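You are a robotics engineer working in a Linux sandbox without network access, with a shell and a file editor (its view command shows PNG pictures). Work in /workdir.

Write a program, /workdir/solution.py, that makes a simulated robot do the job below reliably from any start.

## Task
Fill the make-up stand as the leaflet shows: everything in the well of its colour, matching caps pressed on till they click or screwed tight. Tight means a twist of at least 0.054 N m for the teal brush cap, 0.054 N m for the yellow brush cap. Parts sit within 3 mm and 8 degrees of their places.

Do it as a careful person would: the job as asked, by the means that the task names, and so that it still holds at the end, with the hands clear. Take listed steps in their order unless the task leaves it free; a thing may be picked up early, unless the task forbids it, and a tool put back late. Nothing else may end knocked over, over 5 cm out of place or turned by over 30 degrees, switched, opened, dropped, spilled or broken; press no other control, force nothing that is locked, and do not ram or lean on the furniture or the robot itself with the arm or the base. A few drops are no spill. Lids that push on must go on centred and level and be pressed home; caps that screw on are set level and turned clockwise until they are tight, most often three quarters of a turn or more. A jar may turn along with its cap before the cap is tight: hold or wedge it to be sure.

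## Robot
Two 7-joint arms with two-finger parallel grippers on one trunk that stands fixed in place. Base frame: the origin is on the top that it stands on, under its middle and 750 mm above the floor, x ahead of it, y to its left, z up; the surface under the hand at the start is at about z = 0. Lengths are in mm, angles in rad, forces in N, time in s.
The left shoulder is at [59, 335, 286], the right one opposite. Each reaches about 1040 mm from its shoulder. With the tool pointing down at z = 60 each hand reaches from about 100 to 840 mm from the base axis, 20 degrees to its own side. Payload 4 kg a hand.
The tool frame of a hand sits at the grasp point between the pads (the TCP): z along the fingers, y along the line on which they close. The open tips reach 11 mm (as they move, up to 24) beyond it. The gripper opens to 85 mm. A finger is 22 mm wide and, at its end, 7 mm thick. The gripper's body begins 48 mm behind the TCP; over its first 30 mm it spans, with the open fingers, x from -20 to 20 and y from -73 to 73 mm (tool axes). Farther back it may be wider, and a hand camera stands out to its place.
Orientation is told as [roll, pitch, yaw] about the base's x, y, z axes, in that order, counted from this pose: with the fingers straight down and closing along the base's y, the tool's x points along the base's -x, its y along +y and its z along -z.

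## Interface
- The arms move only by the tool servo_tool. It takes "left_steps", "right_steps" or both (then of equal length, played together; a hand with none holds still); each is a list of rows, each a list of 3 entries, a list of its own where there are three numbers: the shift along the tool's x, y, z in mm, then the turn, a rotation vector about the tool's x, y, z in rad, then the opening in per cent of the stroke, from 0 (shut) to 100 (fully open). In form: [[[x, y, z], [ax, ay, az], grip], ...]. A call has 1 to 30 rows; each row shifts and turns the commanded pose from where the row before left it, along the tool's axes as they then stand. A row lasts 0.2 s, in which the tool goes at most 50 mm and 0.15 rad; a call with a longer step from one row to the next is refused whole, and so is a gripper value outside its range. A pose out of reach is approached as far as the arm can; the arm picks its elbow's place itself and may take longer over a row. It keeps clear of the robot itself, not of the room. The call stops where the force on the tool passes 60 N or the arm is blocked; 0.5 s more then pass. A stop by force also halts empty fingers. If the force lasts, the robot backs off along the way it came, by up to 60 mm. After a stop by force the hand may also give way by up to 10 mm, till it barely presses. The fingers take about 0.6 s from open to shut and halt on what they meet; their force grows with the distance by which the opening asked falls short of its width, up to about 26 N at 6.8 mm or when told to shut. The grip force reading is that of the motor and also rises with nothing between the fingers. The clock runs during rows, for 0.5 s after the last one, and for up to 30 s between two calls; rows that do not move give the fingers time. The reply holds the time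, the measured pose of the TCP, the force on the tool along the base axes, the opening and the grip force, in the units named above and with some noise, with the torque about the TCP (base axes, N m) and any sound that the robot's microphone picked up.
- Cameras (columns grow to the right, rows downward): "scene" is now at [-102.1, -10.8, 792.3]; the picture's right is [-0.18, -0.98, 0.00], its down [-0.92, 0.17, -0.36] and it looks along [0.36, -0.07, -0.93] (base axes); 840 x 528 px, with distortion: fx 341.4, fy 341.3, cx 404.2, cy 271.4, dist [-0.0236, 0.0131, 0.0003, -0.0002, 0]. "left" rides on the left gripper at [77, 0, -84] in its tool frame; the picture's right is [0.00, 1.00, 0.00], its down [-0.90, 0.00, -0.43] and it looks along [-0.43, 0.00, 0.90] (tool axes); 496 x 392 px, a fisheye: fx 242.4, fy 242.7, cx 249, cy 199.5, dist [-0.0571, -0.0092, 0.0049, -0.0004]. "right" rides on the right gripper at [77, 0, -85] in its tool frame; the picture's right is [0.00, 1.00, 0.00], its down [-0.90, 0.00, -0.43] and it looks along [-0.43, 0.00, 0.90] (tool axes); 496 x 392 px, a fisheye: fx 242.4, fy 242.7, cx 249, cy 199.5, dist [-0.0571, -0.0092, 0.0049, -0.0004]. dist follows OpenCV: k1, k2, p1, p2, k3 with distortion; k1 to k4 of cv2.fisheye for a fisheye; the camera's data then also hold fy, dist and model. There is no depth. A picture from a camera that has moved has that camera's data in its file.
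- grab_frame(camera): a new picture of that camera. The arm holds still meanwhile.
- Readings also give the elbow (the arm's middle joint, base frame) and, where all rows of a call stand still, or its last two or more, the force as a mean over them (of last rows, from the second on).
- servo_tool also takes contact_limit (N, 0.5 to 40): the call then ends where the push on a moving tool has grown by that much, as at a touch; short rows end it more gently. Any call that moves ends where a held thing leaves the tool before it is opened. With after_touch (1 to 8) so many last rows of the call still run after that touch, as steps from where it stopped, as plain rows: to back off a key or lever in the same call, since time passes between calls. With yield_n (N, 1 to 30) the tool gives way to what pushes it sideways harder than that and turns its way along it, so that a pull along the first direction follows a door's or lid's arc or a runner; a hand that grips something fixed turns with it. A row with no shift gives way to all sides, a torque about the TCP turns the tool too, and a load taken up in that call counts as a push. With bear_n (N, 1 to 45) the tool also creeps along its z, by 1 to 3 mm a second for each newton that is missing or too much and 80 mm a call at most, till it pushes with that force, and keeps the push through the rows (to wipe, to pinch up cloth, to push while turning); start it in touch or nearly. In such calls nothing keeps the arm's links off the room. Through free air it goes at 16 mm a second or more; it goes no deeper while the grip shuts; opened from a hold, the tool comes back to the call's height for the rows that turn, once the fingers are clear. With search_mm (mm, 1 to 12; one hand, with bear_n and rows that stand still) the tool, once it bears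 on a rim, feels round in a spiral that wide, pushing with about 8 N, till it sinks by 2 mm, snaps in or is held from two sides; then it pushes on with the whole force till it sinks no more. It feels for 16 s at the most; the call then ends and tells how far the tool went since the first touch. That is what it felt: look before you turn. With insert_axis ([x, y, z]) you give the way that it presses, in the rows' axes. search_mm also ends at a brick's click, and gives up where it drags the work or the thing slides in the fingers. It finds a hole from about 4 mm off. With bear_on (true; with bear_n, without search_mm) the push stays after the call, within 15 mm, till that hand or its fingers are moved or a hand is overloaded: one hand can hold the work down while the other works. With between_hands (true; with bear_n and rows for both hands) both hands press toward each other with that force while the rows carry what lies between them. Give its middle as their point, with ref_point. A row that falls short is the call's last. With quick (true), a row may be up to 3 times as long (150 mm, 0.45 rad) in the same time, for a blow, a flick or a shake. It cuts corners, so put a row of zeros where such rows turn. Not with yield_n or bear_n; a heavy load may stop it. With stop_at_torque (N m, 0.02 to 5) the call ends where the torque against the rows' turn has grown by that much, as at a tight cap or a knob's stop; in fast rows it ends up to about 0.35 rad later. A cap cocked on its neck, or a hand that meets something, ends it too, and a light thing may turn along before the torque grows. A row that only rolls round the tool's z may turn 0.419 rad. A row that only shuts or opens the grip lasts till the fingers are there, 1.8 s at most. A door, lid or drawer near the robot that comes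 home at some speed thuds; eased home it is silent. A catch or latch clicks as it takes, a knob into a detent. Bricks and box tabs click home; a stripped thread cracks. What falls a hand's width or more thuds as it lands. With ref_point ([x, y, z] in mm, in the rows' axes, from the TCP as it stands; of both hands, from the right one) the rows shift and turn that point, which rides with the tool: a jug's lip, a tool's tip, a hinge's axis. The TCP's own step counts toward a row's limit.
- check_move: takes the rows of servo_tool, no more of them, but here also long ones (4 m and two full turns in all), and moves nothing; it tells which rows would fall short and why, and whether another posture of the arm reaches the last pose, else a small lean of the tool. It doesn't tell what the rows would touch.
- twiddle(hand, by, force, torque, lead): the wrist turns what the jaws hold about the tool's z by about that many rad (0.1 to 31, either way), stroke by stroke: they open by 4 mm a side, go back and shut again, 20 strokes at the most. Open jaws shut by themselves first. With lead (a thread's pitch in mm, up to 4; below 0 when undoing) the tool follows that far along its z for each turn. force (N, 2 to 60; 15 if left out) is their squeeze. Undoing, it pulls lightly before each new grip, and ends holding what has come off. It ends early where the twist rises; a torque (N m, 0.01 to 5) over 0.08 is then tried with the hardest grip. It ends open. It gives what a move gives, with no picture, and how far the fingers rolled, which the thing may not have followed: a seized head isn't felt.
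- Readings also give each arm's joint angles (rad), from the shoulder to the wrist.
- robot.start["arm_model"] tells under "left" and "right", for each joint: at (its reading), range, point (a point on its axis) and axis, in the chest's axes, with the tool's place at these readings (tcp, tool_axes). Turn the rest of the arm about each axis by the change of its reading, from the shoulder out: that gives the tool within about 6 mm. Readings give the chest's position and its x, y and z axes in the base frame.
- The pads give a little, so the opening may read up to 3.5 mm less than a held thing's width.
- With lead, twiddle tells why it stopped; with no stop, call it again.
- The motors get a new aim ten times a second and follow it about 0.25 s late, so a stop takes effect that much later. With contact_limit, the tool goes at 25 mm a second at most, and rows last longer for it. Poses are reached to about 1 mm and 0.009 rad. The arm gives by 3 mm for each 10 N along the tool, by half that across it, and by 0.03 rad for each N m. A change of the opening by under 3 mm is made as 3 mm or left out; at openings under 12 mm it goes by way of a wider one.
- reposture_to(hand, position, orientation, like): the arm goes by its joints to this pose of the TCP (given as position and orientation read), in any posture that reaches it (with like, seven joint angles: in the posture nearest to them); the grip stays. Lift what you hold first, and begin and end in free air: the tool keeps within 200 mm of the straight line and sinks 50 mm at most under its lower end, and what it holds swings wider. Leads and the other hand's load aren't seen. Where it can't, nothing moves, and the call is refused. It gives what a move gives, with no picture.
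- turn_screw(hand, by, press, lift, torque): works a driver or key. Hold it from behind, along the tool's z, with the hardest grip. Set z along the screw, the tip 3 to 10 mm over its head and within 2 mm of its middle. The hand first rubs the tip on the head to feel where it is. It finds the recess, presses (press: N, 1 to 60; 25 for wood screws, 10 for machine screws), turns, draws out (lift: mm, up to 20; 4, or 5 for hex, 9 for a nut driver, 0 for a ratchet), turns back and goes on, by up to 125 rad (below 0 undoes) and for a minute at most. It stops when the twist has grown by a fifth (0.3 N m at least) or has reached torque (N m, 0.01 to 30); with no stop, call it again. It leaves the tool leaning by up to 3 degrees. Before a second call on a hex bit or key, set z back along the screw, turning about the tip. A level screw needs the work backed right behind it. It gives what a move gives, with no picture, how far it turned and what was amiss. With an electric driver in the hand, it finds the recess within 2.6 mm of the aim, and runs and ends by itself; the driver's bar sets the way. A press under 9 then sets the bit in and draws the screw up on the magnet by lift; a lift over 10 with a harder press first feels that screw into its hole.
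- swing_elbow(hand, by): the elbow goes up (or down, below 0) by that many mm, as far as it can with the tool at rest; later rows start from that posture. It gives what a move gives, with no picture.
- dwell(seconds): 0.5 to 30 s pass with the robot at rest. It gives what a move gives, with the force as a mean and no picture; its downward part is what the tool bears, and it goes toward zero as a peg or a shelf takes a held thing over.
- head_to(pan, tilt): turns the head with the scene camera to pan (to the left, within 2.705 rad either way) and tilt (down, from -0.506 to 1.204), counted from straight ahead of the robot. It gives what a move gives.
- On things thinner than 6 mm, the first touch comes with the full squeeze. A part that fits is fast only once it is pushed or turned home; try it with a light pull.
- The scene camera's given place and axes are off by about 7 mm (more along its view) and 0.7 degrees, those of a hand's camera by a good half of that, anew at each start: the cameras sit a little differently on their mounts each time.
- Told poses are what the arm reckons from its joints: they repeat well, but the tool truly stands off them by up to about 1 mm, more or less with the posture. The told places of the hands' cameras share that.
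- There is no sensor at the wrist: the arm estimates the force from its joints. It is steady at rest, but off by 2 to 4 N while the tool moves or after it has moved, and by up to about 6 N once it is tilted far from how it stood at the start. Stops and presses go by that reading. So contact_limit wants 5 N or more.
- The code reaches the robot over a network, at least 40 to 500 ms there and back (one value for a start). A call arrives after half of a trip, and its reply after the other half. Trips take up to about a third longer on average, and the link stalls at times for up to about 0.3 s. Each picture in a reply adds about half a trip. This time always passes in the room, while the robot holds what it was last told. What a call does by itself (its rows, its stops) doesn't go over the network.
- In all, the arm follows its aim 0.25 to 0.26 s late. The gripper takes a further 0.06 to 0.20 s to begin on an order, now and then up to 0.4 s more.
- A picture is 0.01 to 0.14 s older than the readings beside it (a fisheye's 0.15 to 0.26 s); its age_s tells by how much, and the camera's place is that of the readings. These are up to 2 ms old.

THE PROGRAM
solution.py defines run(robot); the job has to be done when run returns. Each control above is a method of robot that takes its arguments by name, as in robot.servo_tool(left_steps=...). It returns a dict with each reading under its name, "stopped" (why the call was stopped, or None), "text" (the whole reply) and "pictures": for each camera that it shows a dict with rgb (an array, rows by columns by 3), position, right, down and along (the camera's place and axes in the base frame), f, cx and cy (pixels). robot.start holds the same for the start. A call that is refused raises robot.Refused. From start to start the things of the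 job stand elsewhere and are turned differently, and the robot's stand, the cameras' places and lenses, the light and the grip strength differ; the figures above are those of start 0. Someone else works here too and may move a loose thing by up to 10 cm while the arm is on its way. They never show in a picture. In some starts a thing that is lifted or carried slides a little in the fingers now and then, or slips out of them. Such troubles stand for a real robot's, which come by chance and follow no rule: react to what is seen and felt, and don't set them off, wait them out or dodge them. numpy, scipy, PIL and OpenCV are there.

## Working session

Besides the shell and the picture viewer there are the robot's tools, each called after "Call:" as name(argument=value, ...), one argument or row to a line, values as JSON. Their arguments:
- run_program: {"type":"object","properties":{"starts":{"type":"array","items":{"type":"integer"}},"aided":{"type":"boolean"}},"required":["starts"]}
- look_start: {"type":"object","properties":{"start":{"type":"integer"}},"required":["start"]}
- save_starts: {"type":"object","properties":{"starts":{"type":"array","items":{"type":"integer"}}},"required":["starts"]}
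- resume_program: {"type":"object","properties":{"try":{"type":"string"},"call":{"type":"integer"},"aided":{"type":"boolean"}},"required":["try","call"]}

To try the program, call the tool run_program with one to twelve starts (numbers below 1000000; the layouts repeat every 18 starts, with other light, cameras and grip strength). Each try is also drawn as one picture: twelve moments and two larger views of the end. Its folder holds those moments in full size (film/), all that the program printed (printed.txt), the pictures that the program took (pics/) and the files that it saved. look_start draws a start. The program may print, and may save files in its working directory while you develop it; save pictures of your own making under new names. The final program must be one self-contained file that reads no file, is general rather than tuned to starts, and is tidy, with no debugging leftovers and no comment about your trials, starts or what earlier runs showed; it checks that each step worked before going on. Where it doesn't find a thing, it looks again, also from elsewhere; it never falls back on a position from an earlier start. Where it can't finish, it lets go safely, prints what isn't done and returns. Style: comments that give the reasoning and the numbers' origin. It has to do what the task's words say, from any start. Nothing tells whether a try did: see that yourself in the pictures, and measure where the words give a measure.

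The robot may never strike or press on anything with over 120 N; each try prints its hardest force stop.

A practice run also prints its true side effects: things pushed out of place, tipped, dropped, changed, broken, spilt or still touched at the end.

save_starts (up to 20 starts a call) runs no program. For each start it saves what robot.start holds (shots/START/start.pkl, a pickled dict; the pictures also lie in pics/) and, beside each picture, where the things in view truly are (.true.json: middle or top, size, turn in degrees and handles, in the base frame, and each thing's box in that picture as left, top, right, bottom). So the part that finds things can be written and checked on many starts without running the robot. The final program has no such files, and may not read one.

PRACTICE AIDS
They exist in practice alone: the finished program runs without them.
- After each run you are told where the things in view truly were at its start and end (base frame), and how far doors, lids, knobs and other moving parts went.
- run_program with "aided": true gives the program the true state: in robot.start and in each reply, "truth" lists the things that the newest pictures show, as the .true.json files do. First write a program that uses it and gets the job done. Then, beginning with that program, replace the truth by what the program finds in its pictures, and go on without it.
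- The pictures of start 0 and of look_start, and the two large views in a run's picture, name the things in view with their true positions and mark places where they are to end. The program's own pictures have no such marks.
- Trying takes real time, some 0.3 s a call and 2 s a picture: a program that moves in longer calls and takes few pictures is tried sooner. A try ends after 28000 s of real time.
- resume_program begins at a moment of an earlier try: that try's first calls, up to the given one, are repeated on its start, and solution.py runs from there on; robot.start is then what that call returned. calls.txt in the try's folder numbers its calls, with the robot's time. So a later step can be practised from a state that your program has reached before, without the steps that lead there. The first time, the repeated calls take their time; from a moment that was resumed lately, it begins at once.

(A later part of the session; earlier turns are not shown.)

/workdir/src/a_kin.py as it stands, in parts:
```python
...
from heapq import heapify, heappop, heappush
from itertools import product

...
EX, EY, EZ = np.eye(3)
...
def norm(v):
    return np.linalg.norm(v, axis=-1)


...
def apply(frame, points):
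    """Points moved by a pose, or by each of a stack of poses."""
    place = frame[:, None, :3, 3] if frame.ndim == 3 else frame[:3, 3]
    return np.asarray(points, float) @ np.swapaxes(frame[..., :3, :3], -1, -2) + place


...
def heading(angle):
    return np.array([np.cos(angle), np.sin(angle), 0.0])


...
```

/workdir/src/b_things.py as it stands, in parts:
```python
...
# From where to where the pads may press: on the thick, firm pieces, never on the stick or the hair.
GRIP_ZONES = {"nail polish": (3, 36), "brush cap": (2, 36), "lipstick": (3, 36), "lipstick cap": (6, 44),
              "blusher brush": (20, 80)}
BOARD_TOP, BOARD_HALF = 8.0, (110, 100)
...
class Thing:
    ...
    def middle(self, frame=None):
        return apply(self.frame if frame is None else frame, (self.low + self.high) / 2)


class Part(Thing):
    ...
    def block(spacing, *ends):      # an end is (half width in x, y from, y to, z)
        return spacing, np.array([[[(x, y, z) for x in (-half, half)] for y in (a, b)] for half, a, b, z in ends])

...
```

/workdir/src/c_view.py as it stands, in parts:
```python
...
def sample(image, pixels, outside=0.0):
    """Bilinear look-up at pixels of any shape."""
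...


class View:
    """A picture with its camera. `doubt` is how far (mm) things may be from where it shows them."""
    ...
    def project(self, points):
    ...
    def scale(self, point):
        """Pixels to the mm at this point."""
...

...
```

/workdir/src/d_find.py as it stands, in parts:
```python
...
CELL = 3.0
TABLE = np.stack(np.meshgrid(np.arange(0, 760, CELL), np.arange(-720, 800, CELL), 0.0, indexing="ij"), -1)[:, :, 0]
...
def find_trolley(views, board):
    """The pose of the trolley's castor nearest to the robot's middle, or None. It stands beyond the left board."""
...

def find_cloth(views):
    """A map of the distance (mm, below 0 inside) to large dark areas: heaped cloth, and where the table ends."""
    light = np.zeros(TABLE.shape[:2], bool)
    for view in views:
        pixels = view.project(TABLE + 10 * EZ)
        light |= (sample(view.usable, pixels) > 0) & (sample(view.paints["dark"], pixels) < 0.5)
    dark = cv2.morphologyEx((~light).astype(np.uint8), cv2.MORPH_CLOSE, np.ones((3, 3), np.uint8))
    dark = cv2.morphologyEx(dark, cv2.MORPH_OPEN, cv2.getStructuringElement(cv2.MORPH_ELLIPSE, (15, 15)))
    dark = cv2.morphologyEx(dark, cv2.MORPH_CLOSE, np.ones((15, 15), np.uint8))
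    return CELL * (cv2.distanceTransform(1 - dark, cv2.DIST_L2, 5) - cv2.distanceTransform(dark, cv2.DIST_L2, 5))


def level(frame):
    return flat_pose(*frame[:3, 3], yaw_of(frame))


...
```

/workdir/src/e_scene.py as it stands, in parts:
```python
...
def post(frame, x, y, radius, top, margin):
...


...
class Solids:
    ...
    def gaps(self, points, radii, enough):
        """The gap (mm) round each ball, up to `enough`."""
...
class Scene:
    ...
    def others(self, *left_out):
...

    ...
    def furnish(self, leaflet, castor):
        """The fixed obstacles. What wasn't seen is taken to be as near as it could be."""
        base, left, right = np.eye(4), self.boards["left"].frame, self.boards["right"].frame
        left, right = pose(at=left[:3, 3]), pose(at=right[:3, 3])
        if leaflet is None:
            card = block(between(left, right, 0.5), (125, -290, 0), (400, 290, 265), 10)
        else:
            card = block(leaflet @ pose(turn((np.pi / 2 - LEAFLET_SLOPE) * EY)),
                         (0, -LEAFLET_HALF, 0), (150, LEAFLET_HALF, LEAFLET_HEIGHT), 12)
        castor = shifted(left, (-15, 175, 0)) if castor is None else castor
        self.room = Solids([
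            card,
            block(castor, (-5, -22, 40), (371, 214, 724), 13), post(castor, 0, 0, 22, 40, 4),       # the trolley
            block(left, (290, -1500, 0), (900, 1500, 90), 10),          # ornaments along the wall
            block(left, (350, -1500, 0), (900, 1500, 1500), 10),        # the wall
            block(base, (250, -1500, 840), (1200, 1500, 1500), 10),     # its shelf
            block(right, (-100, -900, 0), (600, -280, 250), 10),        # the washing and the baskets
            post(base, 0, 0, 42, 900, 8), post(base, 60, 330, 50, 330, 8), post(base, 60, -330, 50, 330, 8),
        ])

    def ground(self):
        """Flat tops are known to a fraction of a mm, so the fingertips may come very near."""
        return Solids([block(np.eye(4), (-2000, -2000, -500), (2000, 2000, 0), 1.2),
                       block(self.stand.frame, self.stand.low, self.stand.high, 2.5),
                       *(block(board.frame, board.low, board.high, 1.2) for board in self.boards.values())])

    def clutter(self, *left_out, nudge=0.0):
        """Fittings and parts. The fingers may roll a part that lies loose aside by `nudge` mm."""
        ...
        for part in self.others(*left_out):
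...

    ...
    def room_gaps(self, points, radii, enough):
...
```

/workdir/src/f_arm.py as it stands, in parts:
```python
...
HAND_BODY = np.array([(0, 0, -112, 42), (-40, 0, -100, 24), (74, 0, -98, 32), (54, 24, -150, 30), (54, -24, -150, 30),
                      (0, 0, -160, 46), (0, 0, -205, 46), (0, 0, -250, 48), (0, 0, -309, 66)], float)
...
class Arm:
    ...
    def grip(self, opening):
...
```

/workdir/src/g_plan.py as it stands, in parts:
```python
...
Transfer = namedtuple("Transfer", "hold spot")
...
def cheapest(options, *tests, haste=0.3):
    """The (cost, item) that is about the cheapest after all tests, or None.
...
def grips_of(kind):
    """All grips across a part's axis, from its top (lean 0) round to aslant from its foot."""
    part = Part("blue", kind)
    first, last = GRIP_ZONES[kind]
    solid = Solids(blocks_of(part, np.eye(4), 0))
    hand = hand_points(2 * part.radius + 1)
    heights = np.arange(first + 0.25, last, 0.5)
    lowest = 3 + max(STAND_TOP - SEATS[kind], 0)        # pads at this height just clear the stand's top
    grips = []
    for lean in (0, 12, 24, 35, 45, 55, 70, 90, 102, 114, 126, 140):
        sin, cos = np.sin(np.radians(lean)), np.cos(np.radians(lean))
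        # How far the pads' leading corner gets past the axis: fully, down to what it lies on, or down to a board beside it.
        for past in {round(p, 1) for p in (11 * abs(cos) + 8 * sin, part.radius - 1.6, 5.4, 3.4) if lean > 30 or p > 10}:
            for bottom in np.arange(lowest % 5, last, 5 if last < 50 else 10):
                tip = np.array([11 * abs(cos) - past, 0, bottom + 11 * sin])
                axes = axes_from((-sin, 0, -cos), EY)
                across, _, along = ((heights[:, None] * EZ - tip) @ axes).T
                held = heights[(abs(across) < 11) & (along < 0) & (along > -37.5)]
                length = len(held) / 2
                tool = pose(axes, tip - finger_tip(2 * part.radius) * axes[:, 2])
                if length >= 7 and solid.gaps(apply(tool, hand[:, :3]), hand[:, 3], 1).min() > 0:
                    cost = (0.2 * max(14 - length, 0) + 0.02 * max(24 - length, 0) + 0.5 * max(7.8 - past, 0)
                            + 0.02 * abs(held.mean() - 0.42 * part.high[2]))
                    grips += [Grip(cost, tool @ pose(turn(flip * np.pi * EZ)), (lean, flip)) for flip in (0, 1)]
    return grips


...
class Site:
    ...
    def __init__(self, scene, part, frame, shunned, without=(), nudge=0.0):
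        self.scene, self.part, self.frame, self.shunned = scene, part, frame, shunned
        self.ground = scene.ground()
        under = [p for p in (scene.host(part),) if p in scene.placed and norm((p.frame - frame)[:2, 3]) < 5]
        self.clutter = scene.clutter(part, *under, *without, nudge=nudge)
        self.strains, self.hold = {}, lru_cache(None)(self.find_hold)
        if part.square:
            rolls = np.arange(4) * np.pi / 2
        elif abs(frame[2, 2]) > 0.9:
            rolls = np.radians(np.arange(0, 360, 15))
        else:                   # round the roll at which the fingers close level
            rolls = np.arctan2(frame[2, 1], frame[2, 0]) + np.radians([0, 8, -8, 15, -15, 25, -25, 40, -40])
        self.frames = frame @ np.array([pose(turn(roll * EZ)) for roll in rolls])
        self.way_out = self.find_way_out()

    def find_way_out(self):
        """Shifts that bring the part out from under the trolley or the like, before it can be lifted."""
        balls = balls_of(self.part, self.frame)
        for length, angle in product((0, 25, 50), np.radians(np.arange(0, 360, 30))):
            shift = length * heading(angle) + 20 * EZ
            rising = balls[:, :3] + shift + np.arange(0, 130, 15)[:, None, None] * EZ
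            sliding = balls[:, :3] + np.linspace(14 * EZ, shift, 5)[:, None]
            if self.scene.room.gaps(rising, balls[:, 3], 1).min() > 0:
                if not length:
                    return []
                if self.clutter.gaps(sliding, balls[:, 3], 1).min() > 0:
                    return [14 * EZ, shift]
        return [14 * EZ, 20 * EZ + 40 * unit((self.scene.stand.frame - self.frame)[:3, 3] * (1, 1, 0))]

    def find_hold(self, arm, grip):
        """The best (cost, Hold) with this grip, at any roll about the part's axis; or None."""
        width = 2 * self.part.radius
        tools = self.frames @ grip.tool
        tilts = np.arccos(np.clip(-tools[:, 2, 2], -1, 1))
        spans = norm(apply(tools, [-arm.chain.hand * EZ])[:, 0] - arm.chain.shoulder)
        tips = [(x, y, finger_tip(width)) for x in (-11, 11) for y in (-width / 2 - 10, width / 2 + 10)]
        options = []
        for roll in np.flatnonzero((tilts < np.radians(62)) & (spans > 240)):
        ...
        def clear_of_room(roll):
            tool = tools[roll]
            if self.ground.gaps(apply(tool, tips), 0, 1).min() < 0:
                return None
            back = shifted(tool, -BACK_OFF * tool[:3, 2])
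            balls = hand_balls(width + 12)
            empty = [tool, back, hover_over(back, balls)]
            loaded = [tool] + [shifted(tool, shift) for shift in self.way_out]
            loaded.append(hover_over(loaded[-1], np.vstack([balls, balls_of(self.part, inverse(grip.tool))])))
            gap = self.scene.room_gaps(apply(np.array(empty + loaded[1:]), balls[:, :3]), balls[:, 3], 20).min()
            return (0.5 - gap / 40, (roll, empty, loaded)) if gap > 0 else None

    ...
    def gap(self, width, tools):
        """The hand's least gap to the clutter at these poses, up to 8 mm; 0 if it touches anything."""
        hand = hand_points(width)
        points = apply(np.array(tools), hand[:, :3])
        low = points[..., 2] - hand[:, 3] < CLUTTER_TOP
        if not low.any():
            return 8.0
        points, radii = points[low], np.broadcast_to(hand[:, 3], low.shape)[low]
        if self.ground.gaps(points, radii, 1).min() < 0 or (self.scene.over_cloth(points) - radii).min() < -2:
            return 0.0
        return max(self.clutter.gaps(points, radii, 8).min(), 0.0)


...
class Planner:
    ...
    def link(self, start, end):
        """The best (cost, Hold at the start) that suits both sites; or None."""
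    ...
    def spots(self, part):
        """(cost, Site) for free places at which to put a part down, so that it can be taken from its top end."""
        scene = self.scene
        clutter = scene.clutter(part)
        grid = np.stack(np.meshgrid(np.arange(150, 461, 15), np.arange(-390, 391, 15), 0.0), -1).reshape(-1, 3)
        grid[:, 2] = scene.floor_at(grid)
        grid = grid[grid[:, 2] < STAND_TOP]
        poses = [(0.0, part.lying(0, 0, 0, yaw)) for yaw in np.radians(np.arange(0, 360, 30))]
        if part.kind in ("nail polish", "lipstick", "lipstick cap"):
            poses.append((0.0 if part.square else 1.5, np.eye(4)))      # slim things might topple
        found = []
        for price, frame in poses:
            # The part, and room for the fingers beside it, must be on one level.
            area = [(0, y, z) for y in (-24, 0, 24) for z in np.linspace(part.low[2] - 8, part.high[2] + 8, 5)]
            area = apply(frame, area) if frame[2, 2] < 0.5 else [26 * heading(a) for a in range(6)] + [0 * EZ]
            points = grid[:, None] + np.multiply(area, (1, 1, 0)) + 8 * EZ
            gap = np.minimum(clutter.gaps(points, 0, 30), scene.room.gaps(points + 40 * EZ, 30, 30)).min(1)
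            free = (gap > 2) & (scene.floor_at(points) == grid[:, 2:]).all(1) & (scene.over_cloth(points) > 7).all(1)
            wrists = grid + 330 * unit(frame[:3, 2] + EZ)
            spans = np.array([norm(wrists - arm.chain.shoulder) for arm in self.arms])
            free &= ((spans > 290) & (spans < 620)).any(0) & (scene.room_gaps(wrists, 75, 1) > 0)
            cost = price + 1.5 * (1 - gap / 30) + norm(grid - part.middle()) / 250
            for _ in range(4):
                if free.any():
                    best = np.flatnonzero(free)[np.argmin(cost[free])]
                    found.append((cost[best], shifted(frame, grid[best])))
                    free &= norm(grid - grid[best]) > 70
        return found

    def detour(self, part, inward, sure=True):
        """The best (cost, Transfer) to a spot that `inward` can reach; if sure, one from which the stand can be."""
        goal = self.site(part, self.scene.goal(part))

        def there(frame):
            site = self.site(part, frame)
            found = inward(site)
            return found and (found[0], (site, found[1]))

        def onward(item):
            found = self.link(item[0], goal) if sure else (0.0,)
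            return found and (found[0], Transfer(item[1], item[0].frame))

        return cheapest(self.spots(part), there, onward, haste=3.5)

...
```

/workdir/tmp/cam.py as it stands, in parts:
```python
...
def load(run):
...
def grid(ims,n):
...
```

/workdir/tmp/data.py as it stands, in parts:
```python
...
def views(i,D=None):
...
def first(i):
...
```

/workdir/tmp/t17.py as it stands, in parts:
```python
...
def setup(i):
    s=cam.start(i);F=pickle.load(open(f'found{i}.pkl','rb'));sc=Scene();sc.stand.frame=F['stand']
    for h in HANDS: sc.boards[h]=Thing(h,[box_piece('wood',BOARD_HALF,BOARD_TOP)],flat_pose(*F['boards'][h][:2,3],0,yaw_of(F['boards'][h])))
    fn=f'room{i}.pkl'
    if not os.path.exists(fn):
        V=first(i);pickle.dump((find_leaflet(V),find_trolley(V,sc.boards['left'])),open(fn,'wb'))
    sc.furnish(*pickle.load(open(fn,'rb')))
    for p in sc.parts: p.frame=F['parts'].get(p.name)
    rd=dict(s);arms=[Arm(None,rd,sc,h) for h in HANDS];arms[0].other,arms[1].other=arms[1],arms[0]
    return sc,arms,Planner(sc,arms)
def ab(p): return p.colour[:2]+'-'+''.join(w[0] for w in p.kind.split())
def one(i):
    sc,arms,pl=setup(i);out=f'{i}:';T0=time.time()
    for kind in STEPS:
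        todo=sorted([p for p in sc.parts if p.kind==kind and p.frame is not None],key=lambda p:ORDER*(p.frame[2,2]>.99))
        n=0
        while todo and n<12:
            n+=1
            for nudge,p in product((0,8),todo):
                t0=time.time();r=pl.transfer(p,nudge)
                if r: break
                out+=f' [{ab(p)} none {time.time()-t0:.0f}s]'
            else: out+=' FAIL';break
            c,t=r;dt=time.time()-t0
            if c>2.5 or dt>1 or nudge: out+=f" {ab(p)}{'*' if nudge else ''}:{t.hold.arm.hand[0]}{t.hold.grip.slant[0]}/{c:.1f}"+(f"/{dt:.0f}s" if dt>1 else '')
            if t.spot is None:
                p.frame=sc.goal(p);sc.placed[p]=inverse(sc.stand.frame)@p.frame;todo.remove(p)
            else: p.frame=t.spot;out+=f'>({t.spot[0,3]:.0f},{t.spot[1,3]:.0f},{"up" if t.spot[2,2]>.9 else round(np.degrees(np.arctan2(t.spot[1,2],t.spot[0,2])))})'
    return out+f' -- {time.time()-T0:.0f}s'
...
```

```bash
cd /workdir && python3 - <<'E'
p='src/g_plan.py';s=open(p).read()
s=s.replace('''            spans = np.array([norm(wrists - arm.chain.shoulder) for arm in self.arms])
            free &= ((spans > 290) & (spans < 620)).any(0) & (scene.room_gaps(wrists, 75, 1) > 0)
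            cost = price + 1.5 * (1 - gap / 30) + norm(grid - part.middle()) / 250
''','''            unease = np.min([abs(norm(wrists - arm.chain.shoulder) - 450) for arm in self.arms], 0)
            roomy = scene.room_gaps(wrists, 75, 60)
            free &= (unease < 170) & (roomy > 0)
            cost = (price + 1.5 * (1 - gap / 30) ** 2 + norm(grid - part.middle()) / 300 + (unease / 170) ** 2
                    + (1 - roomy / 60) + ((grid[:, 0] - 320) / 130) ** 2)
''')
s=s.replace("for _ in range(4):\n                if free.any()","for _ in range(3):\n                if free.any()")
a=s.index("    def detour(")
s=s[:a]+'''    def detour(self, start, sure=True, away_from=None):
        """The best (cost, Transfer) from a site to a free spot; if sure, to one from which the stand can be reached."""
        part = start.part
        goal = self.site(part, self.scene.goal(part))

        def there(frame):
            site = self.site(part, frame)
            found = self.link(start, site)
            return found and (found[0], (site, found[1]))

        def onward(item):
            found = self.link(item[0], goal) if sure else (0.0,)
            return found and (found[0], Transfer(item[1], item[0].frame))

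        spots = [(cost, frame) for cost, frame in self.spots(part)
                 if away_from is None or norm(part.middle(frame) - away_from) > 150]
        return self.link(start, start) and cheapest(spots, there, onward, haste=3.5)

    def transfer(self, part, **options):
        """The next move that brings a part nearer to its place, or None."""
        start = self.site(part, part.frame, **options)
        direct = self.link(start, self.site(part, self.scene.goal(part)))
        # The slope of a leaning part isn't seen well enough to fit it anywhere, so it is laid flat first.
        leaning = 0.12 < abs(part.frame[2, 2]) < 0.99
        plans = [(direct[0] + 20 * leaning, Transfer(direct[1], None))] if direct else []
        if not plans or plans[0][0] > 8:
            found = self.detour(start)
            if not found and not plans and part.frame[2, 2] < 0.99:
                found = self.detour(start, sure=False)
            plans += [found] if found else []
        return min(plans, key=lambda plan: plan[0])[1] if plans else None

    def next_move(self, parts):
        """(part, Transfer) for the first of these parts that can be taken, else for what is in its way; or None."""
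        for nudge, part in product((0, 8), parts):
            found = self.transfer(part, nudge=nudge)
            if found:
                return part, found
        for part in parts:
            near = [p for p in self.scene.others(part, *self.scene.placed) if norm(p.middle() - part.middle()) < 260
                    or norm(p.middle() - self.scene.goal(part)[:3, 3]) < 140]
            for without in [(p,) for p in near] + list(combinations(near, 2)):
                start = self.site(part, part.frame, without=without, nudge=8)
                for other in without if self.link(start, start) else ():
                    found = self.detour(self.site(other, other.frame, nudge=8), False, part.middle())
                    if found:
                        return other, found[1]
        return None
'''
open(p,'w').write(s)
p='src/a_kin.py';s=open(p).read()
s=s.replace("import product","import combinations, product")
open(p,'w').write(s)
p='src/d_find.py';s=open(p).read()
a=s.index("def find_cloth");b=s.index("def level(frame)")
s=s[:a]+'''def find_cloth(views, board):
    """A map of the distance (mm, below 0 inside) to the dark heap of washing beyond the right board."""
    light = np.zeros(TABLE.shape[:2], bool)
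    for view in views:
        pixels = view.project(TABLE + 5 * EZ)
        light |= (sample(view.usable, pixels) > 0) & (sample(view.paints["dark"], pixels) < 0.5)
    ahead, left, _ = np.moveaxis(TABLE - board.frame[:3, 3], -1, 0)
    dark = (~light & (left < -BOARD_HALF[1]) & (ahead > -BOARD_HALF[0])).astype(np.uint8)
    dark = cv2.morphologyEx(dark, cv2.MORPH_CLOSE, np.ones((3, 3), np.uint8))
    dark = cv2.morphologyEx(dark, cv2.MORPH_OPEN, cv2.getStructuringElement(cv2.MORPH_ELLIPSE, (15, 15)))
    dark = cv2.morphologyEx(dark, cv2.MORPH_CLOSE, np.ones((15, 15), np.uint8))
    return CELL * (cv2.distanceTransform(1 - dark, cv2.DIST_L2, 5) - cv2.distanceTransform(dark, cv2.DIST_L2, 5))


'''+s[b:]
open(p,'w').write(s)
p='tmp/t17.py';s=open(p).read()
s=s.replace("find_trolley(V,sc.boards['left'])),open","find_trolley(V,sc.boards['left']),find_cloth([v for v in views(i) if v.h=='right'],sc.boards['right'])),open")
s=s.replace("sc.furnish(*pickle.load(open(fn,'rb')))","R=pickle.load(open(fn,'rb'));sc.furnish(*R[:2]);sc.cloth=R[2]")
a=s.index("            for nudge,p in");b=s.index("            if t.spot is None")
s=s[:a]+'''            t0=time.time();r=pl.next_move(todo);dt=time.time()-t0
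            if not r: out+=f' FAIL {[ab(p) for p in todo]} {dt:.0f}s';break
            p,t=r
            if t.hold.grip.slant[0]>12 or dt>2: out+=f" {ab(p)}:{t.hold.arm.hand[0]}{t.hold.grip.slant[0]}"+(f"/c{t.hold.grip.cost:.1f}" if t.hold.grip.cost>1.5 else '')+(f"/{dt:.0f}s" if dt>2 else '')
'''+s[b:]
open(p,'w').write(s)
E
cd tmp && rm room*.pkl; export OMP_NUM_THREADS=1 && timeout 570 python3 t17.py 2>&1 | tail -20
```

```text
{'nail polish': 440, 'brush cap': 422, 'lipstick': 412, 'lipstick cap': 534, 'blusher brush': 254} 723
0: ye-np:r102/7s>(300,199,-90) ye-np:l45 te-bc:r114>(309,-121,120) te-bc:r55 ye-bc:r55/c2.2 or-l:l114>(300,-149,90) or-l:r55 pi-lc:r35/c4.0 pu-lc:r55/c2.0 bl-bb:l35/c2.1 -- 15s
1: te-bc:r126/c2.2/2s>(366,-179,-60) te-bc:r55 ye-bc:r55 pi-lc:r90>(330,-217,90) pi-lc:r55/c2.0 re-lc:r126/6s>(390,-367,90) re-lc:r45 bl-bb:l45 -- 14s
2: te-bc:r102/c2.4>(315,-408,90) te-bc:r35 ye-bc:r126/3s>(300,-318,90) ye-bc:r55 pi-l:l126/c2.1/2s>(375,44,-90) pi-l:l55 re-l:l90/2s>(375,119,-90) re-l:l45/c3.0 re-lc:r90/2s>(390,-352,90) re-lc:r45 bl-bb:l35/c2.0 -- 15s
3: te-np:l114/4s>(300,154,-90) te-np:l45>(330,60,up) te-bc:r55/c2.2 ye-bc:r102>(375,-168,90) ye-bc:r55 pi-lc:r90>(375,-202,90) pi-lc:r35/c2.0 re-lc:r70>(281,-334,-30) re-lc:r45 pu-lc:r70/4s>(375,-127,90) pu-lc:r55 bl-bb:l35/c2.0 -- 17s
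4: FAIL ['te-np'] 5s te-bc:r114>(300,-318,90) te-bc:r55 FAIL ['ye-bc'] 39s re-l:l140/c2.6/2s>(180,415,-60) re-l:l35 or-l:l140/3s>(180,415,-60) or-l:l35 pi-lc:r70>(263,-390,0) pi-lc:r45 pu-lc:r90/c2.3/2s>(263,-390,0) pu-lc:r45 bl-bb:l45 -- 58s
5: FAIL ['ye-np'] 2s te-bc:r45 ye-bc:r102>(285,-363,90) ye-bc:r55 pi-l:l24 re-l:l24 or-l:l35 FAIL ['pu-l'] 1s re-lc:r45/c2.1 pi-lc:r24 bl-bb:l35/c2.0 -- 10s
6: FAIL ['ye-np'] 2s te-bc:r70>(375,-408,90) te-bc:r55 FAIL ['ye-bc'] 12s pi-l:l24 pu-l:l24 or-l:l24 re-lc:r90/3s>(319,-101,-60) re-lc:r35 bl-bb:l45 -- 21s
7: te-np:l24 te-bc:r55/c2.2 ye-bc:r45 re-l:l126/6s>(205,-30,-150) re-l:l35 pu-lc:r102/3s>(364,-101,-60) pu-lc:r45 bl-bb:l35/c2.0 -- 13s
8: te-np:l24 te-bc:r90/c1.6>(321,-59,-60) te-bc:r45 ye-bc:r140/3s>(309,-61,120) ye-bc:r55 pu-lc:r24 bl-bb:l45 -- 9s
11: te-bc:r102/4s>(315,-408,90) te-bc:r45 ye-bc:r45/c2.1 pi-l:l114/c1.5/6s>(210,-70,120) pi-l:r55 pu-lc:r70>(263,-390,0) pu-lc:r45 FAIL ['or-lc'] 2s bl-bb:l35/c2.0 -- 20s
12: pi-l:l12/7s>(315,105,up) te-np:l114/4s>(211,50,150) te-np:l90/5s>(375,124,-90) te-np:l55 te-bc:r102>(300,-408,90) te-bc:r45 ye-bc:r140>(186,-406,60) ye-bc:r45 pu-l:l126>(346,50,60) pu-l:l55 pu-lc:r70/4s>(263,-390,0) pu-lc:r45 re-lc:r24 bl-bb:l35/c2.0 -- 28s
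13: te-bc:r90>(270,-408,90) te-bc:r45 ye-bc:r90>(375,-123,90) ye-bc:r45 pu-l:l90>(375,119,-90) pu-l:l35 re-lc:r90>(315,-412,90) re-lc:r45 bl-bb:l35/c2.0 -- 8s
14: te-bc:r70>(194,-129,30) te-bc:r55/c2.0 ye-bc:r90/c1.9/3s>(330,-408,90) ye-bc:r55 pi-l:l24 or-l:l24 re-lc:r70>(248,-390,0) re-lc:r45 pi-lc:r24 bl-bb:l35/c2.0 -- 10s
15: ye-np:l102/4s>(306,-134,-60) ye-np:r55 FAIL ['te-np'] 3s te-bc:r126>(306,-149,-60) te-bc:r55 ye-bc:r102>(345,-348,90) ye-bc:r55 pi-l:l55 re-l:l35 re-lc:r24 or-lc:r24 bl-bb:l35/c2.1 -- 16s
16: te-bc:r55/c2.2 ye-bc:r45 re-l:l12/3s or-l:l0/3s pi-l:l114/13s>(375,-119,90) pi-l:r55 pu-l:l126/15s>(150,-25,60) pu-l:r55/28s>(210,105,up) re-lc:r24 bl-bb:l35/c2.0 -- 65s
17: te-bc:r55/c3.2 ye-bc:r140/c4.1/2s>(375,-207,-90) ye-bc:r45 pu-l:l126/c2.3/5s>(125,-90,30) pu-l:r55 bl-bb:l55/c2.0/7s>(239,163,-60) pi-l:l140/4s>(195,359,-90) pi-l:l35 re-lc:r114/4s>(349,-191,-60) re-lc:r35 pi-lc:r24 or-lc:r24 bl-bb:l35/c2.1 -- 33s
```

```bash
cd /workdir/tmp && export OMP_NUM_THREADS=1 && sed -i 's/^for k in sorted({k\[0\] for k in C}): print(k,\(.*\))$/print(*[(k,\1) for k in sorted({k[0] for k in C}) if k[0]==("r" if "cap" in p.kind else "l")])/' t18.py && for a in "4 teal_nail_polish" "5 yellow_nail_polish" "5 purple_lipstick" "6 yellow_nail_polish" "15 teal_nail_polish" "4 yellow_brush_cap"; do set -- $a; echo "== $a"; python3 t18.py $1 "${2//_/ }" | tr -d " '" ; done
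```

```text
== 4 teal_nail_polish
[[0.-0.79-0.61365.26]
[0.-0.610.79353.67]
[-1.-0.0.13.72]
[0.0.0.1.]]
[(re-l,array([285.,388.,9.])),(pu-l,array([395.,293.,44.]))]
[300.423.0.]
way[array([0.,0.,14.]),array([-21.65,-12.5,20.])]
((l,35,0),[(0,13),(0,0),(0,0)])((l,35,1),[(0,13),(0,0),(0,0)])((l,45,0),[(0,12),(0,0),(0,0)])((l,45,1),[(0,12),(0,0),(0,0)])((l,55,0),[(0,11),(0,0),(0,0)])((l,55,1),[(0,11),(0,0),(0,0)])((l,70,0),[(0,17),(0,0),(0,0)])((l,70,1),[(0,17),(0,0),(0,0)])((l,90,0),[(0,24),(0,0),(0,0)])((l,90,1),[(0,24),(0,0),(0,0)])((l,102,0),[(0,24),(0,0),(0,0)])((l,102,1),[(0,24),(0,0),(0,0)])((l,114,0),[(0,26),(0,0),(0,0)])((l,114,1),[(0,26),(0,0),(0,0)])((l,126,0),[(1,17),(0,1),(0,0)])((l,126,1),[(1,17),(0,1),(0,0)])((l,140,0),[(0,18),(0,0),(0,0)])((l,140,1),[(0,18),(0,0),(0,0)])
== 5 yellow_nail_polish
[[0.-0.960.29293.73]
[0.0.290.96405.69]
[-1.-0.0.13.85]
[0.0.0.1.]]
[(te-np,array([304.,316.,32.])),(pu-l,array([211.,439.,9.]))]
[255.471.0.]
way[array([0.,0.,14.]),array([-12.5,-21.65,20.])]
((l,35,0),[(0,13),(0,0),(0,0)])((l,35,1),[(0,13),(0,0),(0,0)])((l,45,0),[(0,12),(0,0),(0,0)])((l,45,1),[(0,12),(0,0),(0,0)])((l,55,0),[(0,11),(0,0),(0,0)])((l,55,1),[(0,11),(0,0),(0,0)])((l,70,0),[(0,17),(0,0),(0,0)])((l,70,1),[(0,17),(0,0),(0,0)])((l,90,0),[(0,24),(0,0),(0,0)])((l,90,1),[(0,24),(0,0),(0,0)])
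== 5 purple_lipstick
[[0.-1.-0.06213.45]
[-0.-0.061.403.44]
[-1.0.-0.8.88]
[0.0.0.1.]]
[(or-l,array([173.,384.,43.]))]
[255.471.0.]
way[]
((l,35,0),[(0,16),(0,0),(0,0)])((l,35,1),[(0,16),(0,0),(0,0)])((l,45,0),[(0,13),(0,0),(0,0)])((l,45,1),[(0,13),(0,0),(0,0)])((l,55,0),[(0,12),(0,0),(0,0)])((l,55,1),[(0,12),(0,0),(0,0)])((l,70,0),[(0,10),(0,0),(0,0)])((l,70,1),[(0,10),(0,0),(0,0)])((l,140,0),[(5,2),(0,5),(0,0)])((l,140,1),[(5,2),(0,5),(0,0)])
== 6 yellow_nail_polish
[[-0.-0.990.12280.28]
[0.0.120.99360.54]
[-1.0.0.13.48]
[0.0.0.1.]]
[(pu-l,array([341.,336.,44.])),(or-l,array([225.,336.,44.]))]
[306.417.0.]
way[array([0.,0.,14.]),array([-21.65,12.5,20.])]
((l,35,0),[(0,8),(0,0),(0,0)])((l,35,1),[(0,8),(0,0),(0,0)])((l,45,0),[(0,7),(0,0),(0,0)])((l,45,1),[(0,7),(0,0),(0,0)])((l,55,0),[(0,6),(0,0),(0,0)])((l,55,1),[(0,6),(0,0),(0,0)])((l,70,0),[(0,12),(0,0),(0,0)])((l,70,1),[(0,12),(0,0),(0,0)])((l,90,0),[(0,6),(0,0),(0,0)])((l,90,1),[(0,6),(0,0),(0,0)])((l,126,0),[(0,9),(0,0),(0,0)])((l,126,1),[(0,9),(0,0),(0,0)])((l,140,0),[(0,11),(0,0),(0,0)])((l,140,1),[(0,11),(0,0),(0,0)])
== 15 teal_nail_polish
[[0.01-1.0.08230.8]
[0.20.080.98312.62]
[-0.980.010.27.45]
[0.0.0.1.]]
[(re-l,array([157.,267.,44.]))]
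[255.372.0.]
way[array([0.,0.,14.]),array([-21.65,12.5,20.])]
((l,24,0),[(0,1),(0,0),(0,0)])((l,24,1),[(0,1),(0,0),(0,0)])((l,35,0),[(0,10),(0,0),(0,0)])((l,35,1),[(0,10),(0,0),(0,0)])((l,45,0),[(0,10),(0,0),(0,0)])((l,45,1),[(0,10),(0,0),(0,0)])((l,55,0),[(0,1),(0,0),(0,0)])((l,55,1),[(0,1),(0,0),(0,0)])((l,114,0),[(0,8),(0,0),(0,0)])((l,114,1),[(0,8),(0,0),(0,0)])((l,126,0),[(0,13),(0,0),(0,0)])((l,126,1),[(0,13),(0,0),(0,0)])((l,140,0),[(0,12),(0,0),(0,0)])((l,140,1),[(0,12),(0,0),(0,0)])
== 4 yellow_brush_cap
[[0.020.57-0.82347.66]
[0.02-0.82-0.57-165.13]
[-1.0.-0.0318.58]
[0.0.0.1.]]
[(or-lc,array([388.,-214.,30.]))]
[300.423.0.]
way[]
((r,55,0),[(1,2),(0,1),(0,0)])((r,55,1),[(1,2),(0,1),(0,0)])((r,70,0),[(15,2),(0,15),(0,0)])((r,70,1),[(15,2),(0,15),(0,0)])((r,90,0),[(176,0),(0,176),(0,0)])((r,90,1),[(174,2),(0,174),(0,0)])((r,102,0),[(174,0),(0,174),(0,0)])((r,102,1),[(161,13),(0,161),(0,0)])((r,114,0),[(148,27),(0,148),(0,0)])((r,114,1),[(118,57),(0,118),(0,0)])((r,126,0),[(100,70),(0,100),(0,0)])((r,126,1),[(16,154),(0,16),(0,0)])((r,140,0),[(1,169),(0,1),(0,0)])((r,140,1),[(0,170),(0,0),(0,0)])
```

```bash
cd /workdir/tmp && python3 - <<'E'
from data import *
ims=[]
for i in (4,5,6,15):
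    V=[v for v in views(i) if v.h=='left' and v.tag=='board'];C=pickle.load(open(f'room{i}.pkl','rb'))[1][:3,3]
    for v in V:
        c=v.project(C+(0,-10,25));k=340/(190*v.scale(C));M=np.array([[k,0,170-k*c[0]],[0,k,130-k*c[1]]])
        im=cv2.warpAffine(np.clip(v.rgb**.7*215,0,255).astype(np.uint8)[:,:,::-1].copy(),M,(340,260),flags=cv2.INTER_CUBIC)
        def L(P,col): cv2.polylines(im,[np.rint((v.project(P)*k+M[:,2])*16).astype(np.int32)],False,col,1,cv2.LINE_AA,4)
        L(C+[22*heading(a) for a in np.linspace(0,6.3,30)],(0,255,0));L(C+np.array([(100,-22,40),(-5,-22,40),(-5,80,40),(-5,-22,40),(-5,-22,90),(-5,-22,140)]),(0,0,255))
        ims.append(im)
cv2.imwrite('o.png',cam.grid(ims,3))
E
```

```text
(no output)
```

View /workdir/tmp/o.png

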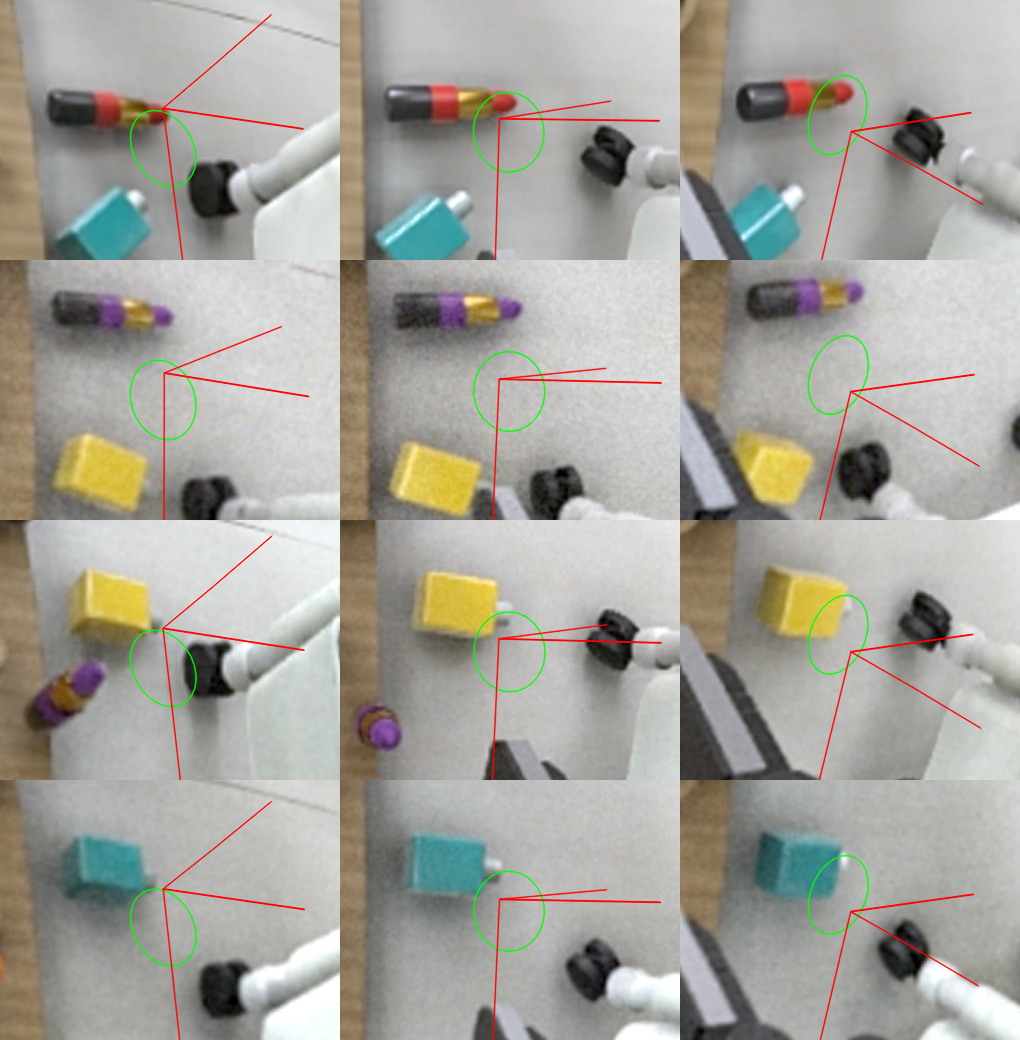

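```bash
cd /workdir/tmp && python3 - <<'E'
from data import *
ims=[]
for i in range(18):
    s=cam.start(i);print(i,np.round(s['left_position']),np.round(s['head pan, tilt'],2),end=' | ')
off={0:(0,0),17:(0,-100),5:(-50,50),8:(0,50),15:(-50,-50),3:(0,-50)}
for i,c in ((17,'scene'),(15,'scene'),(17,'left'),(15,'left'),(3,'left'),(17,'right')):
    s=cam.start(i);v=View(s['pictures'][c],np.eye(4),1);o=np.array([*off[i],0])
    C=np.array([380,407,130])+o
    cc=v.project(C);k=500/(420*v.scale(C));M=np.array([[k,0,250-k*cc[0]],[0,k,250-k*cc[1]]])
    im=cv2.warpAffine(np.clip(v.rgb**.7*215,0,255).astype(np.uint8)[:,:,::-1].copy(),M,(500,500),flags=cv2.INTER_CUBIC)
    def L(P,col):
        P=np.array(P,float);P=np.vstack([np.linspace(a,b,10) for a,b in zip(P,P[1:])])+o
        cv2.polylines(im,[np.rint((v.project(P)*k+M[:,2])*16).astype(np.int32)],False,col,1,cv2.LINE_AA,4)
    L([(300,407,0),(300,407,400)],(0,0,255))
    for z,col in ((40,(0,0,255)),(100,(0,255,0)),(200,(255,0,0))): L([(500,407,z),(300,407,z),(300,520,z)],col)
    ims.append(im)
cv2.imwrite('o.png',cam.grid(ims,3))
E
```

```text
0 [408. 213. 325.] [-0.18  1.2 ] | 1 [455.  63. 256.] [-0.16  1.08] | 2 [453.  82. 332.] [-0.18  1.2 ] | 3 [448. 105. 308.] [0.11 1.18] | 4 [432. 158. 324.] [-0.17  1.13] | 5 [249. 282. 272.] [0.27 1.16] | 6 [426. 172. 334.] [-0.04  1.11] | 7 [405. 216. 298.] [0.08 1.16] | 8 [438. 323. 318.] [0.35 1.2 ] | 9 [442. 128. 277.] [-0.08  1.1 ] | 10 [433. 154. 306.] [0.02 1.11] | 11 [438. 141. 282.] [0.1  1.14] | 12 [412. 204. 267.] [-0.09  1.13] | 13 [422. 183. 259.] [0.04 1.11] | 14 [403. 221. 329.] [-0.18  1.11] | 15 [438. 137. 323.] [-0.24  1.2 ] | 16 [412. 205. 321.] [-0.01  1.13] | 17 [368.  75. 349.] [0.01 1.12] | 
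```

View /workdir/tmp/o.png

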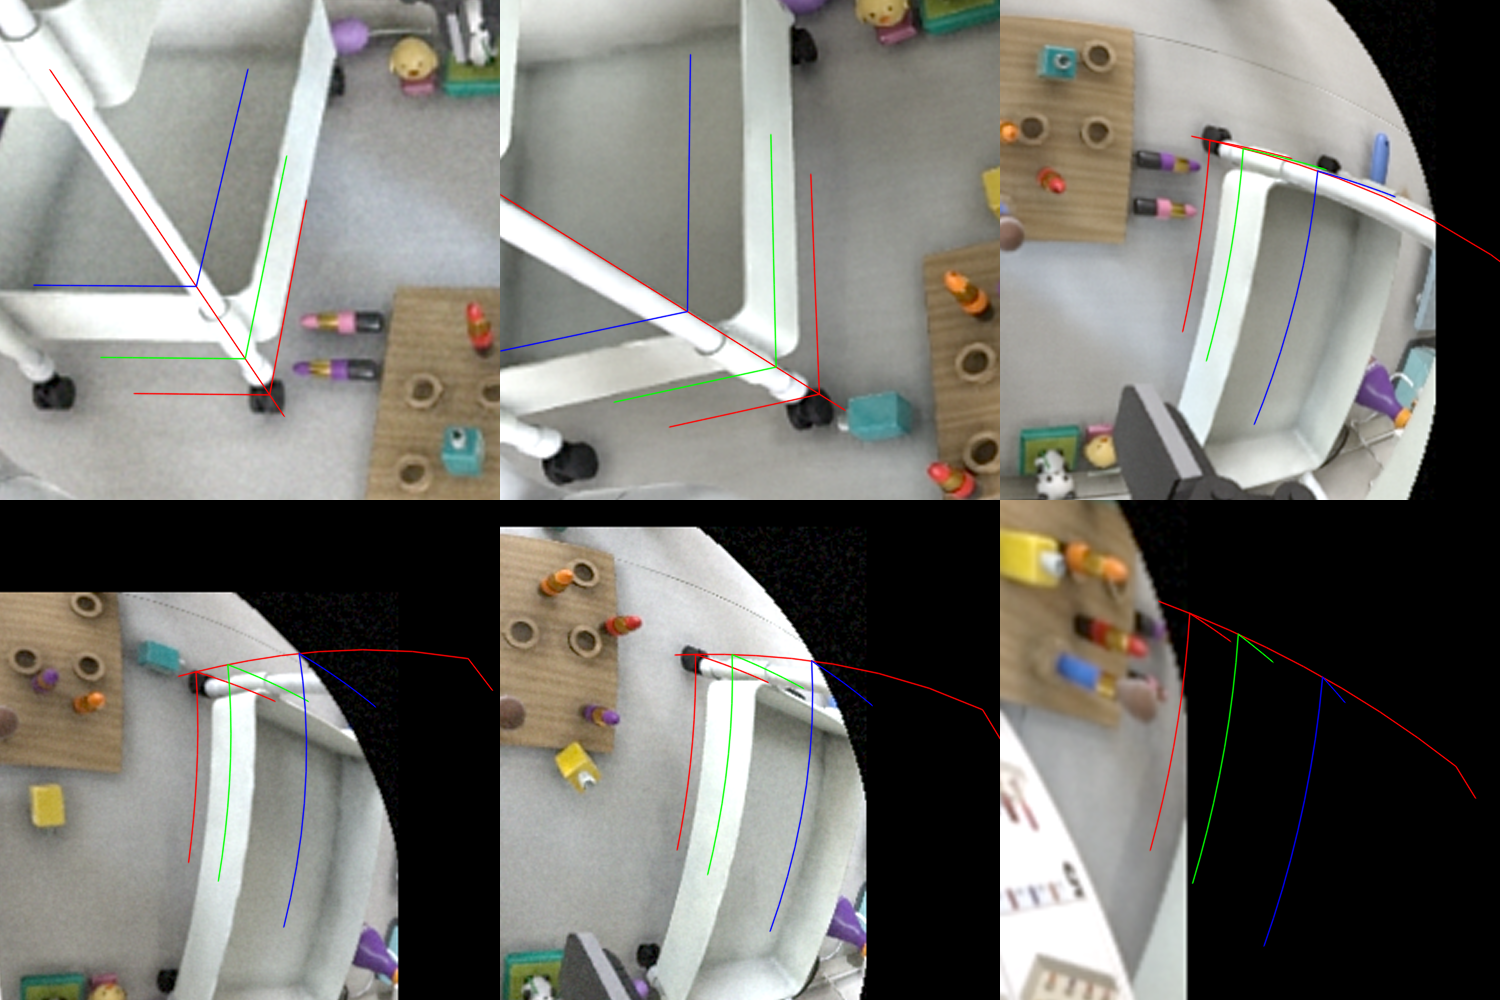

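```bash
cd /workdir && python3 - <<'E'
p='src/g_plan.py';s=open(p).read()
s=s.replace("for bottom in np.arange(lowest % 5, last, 5 if last < 50 else 10):","for bottom in np.arange(lowest % 5 - 20, last, 2.5 if lean == 90 and past < part.radius else 5):")
s=s.replace("if length >= 7 and","if length >= 5 and")
s=s.replace("cost = (0.2 * max(14 - length, 0) +","cost = (0.04 * max(14 - length, 0) ** 2 +")
s=s.replace('''        self.ground = scene.ground()
''','')
s=s.replace('''        self.clutter = scene.clutter(part, *under,''','''        self.ground = scene.ground(*(post(np.eye(4), *frame[:2, 3], 1.4 * p.radius, frame[2, 3], 2) for p in under))
        self.clutter = scene.clutter(part, *under,''')
a=s.index("        for length, angle in product((0, 25, 50)");b=s.index("    def find_hold")
s=s[:a]+'''
        def headroom(shift):
            rising = balls[:, :3] + shift + np.arange(0, 130, 15)[:, None, None] * EZ
            return self.scene.room.gaps(rising, balls[:, 3], 60).min()

        def worth(shift):
            sliding = balls[:, :3] + np.linspace(14 * EZ, shift, 5)[:, None]
            return headroom(shift) + 4 * self.clutter.gaps(sliding, balls[:, 3], 2).min()

        if headroom(0) > 4:
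            return []
        return [14 * EZ, max((35 * heading(angle) + 20 * EZ for angle in np.radians(np.arange(0, 360, 15))), key=worth)]

'''+s[b:]
s=s.replace('''            gap = self.scene.room_gaps(apply(np.array(empty + loaded[1:]), balls[:, :3]), balls[:, 3], 20).min()
''','''            gap = min(self.scene.room_gaps(apply(np.array(poses), tested[:, :3]), tested[:, 3], 20).min()
                      for poses, tested in (([tool, back], HAND_BODY), ([empty[-1], loaded[-1]], balls)))
''').replace("return (0.5 - gap / 40,","return (1.5 * (1 - gap / 20) ** 2,")
s=s.replace("return max(self.clutter.gaps(points, radii, 8).min(), 0.0)","return max(min(solids.gaps(points, radii, 8).min() for solids in (self.clutter, self.scene.room)), 0.0)")
open(p,'w').write(s)
p='src/e_scene.py';s=open(p).read()
s=s.replace("def ground(self):","def ground(self, *more):").replace("for board in self.boards.values())])","for board in self.boards.values()), *more])")
s=s.replace("block(castor, (-5, -22, 40), (371, 214, 724), 13), post(castor, 0, 0, 22, 40, 4),       # the trolley","block(castor, (10, -20, 50), (373, 216, 724), 7),           # the trolley's trays\n            block(castor, (-10, -12, 35), (20, 200, 724), 7), post(castor, 0, 0, 18, 40, 3),        # its legs")
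open(p,'w').write(s)
p='src/b_things.py';s=open(p).read()
s=s.replace('{"nail polish": (3, 36), "brush cap": (2, 36), "lipstick": (3, 36), "lipstick cap": (6, 44),','{"nail polish": (2, 36), "brush cap": (0, 36), "lipstick": (2, 36), "lipstick cap": (0, 44),').replace("(20, 80)","(0, 80)")
open(p,'w').write(s)
E
cd tmp; export OMP_NUM_THREADS=1 && timeout 570 python3 t17.py 4 5 6 15 12 17 2>&1 | tail -20
```

```text
{'nail polish': 764, 'brush cap': 766, 'lipstick': 702, 'lipstick cap': 900, 'blusher brush': 784} 723
4: te-np:l114/c1.6/8s>(330,124,-90) te-np:l55/c4.0 te-bc:r114/2s>(300,-318,90) te-bc:r55 ye-bc:r90/c3.9/16s>(300,-408,90) ye-bc:r35 re-l:l140/5s>(180,415,-60) re-l:l35 or-l:l140/6s>(180,415,-60) or-l:l35 pi-lc:r70>(263,-390,0) pi-lc:r45 pu-lc:r102/2s>(315,-412,90) pu-lc:r35 bl-bb:l35 -- 45s
5: FAIL ['ye-np'] 4s te-bc:r45 ye-bc:r102/2s>(285,-363,90) ye-bc:r45 pi-l:l24 re-l:l24 or-l:l35 FAIL ['pu-l'] 3s re-lc:r45/c1.8 pi-lc:r24 bl-bb:l35 -- 17s
6: or-l:l45/6s>(256,235,-60) ye-np:l140/c2.1/2s>(186,391,-60) ye-np:l35 te-bc:r70>(375,-408,90) te-bc:r55 ye-bc:r70/c3.3/5s>(252,-390,0) ye-bc:r55 or-l:l55 re-lc:r90/5s>(319,-101,-60) re-lc:r35 bl-bb:l35/c2.0/2s -- 26s
15: ye-np:l102/9s>(306,-134,-60) ye-np:r55 re-l:l45/10s>(196,205,-60) te-np:l126/c1.7>(241,36,150) te-np:r35 te-bc:r114/3s>(306,-149,-60) te-bc:r55 ye-bc:r102>(345,-348,90) ye-bc:r55 pi-l:l55 re-l:l45 re-lc:r24 or-lc:r24 bl-bb:l35/c2.0/2s -- 34s
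12: te-np:l102/c1.7/3s>(224,80,30) te-np:l55 te-bc:r90/2s>(324,91,-120) te-bc:l55 ye-bc:r140/3s>(186,-406,60) ye-bc:r45 pu-l:l126/2s>(390,115,-120) pu-l:l55 pu-lc:r90/10s>(263,-390,0) pu-lc:r45 re-lc:r24 bl-bb:l35 -- 26s
17: te-bc:r55/c3.6 ye-bc:r102>(360,-228,90) ye-bc:r55/c1.8 pu-l:l126/c2.1/8s>(125,-90,30) pu-l:r55/3s re-l:l0/3s or-l:l0/3s bl-bb:l55/c1.7/14s>(239,163,-60) pi-l:l114/c1.5/6s>(400,194,-150) pi-l:l45 re-lc:r114/6s>(349,-191,-60) re-lc:r35 pi-lc:r24 or-lc:r24 bl-bb:l35/c2.0 -- 52s
```

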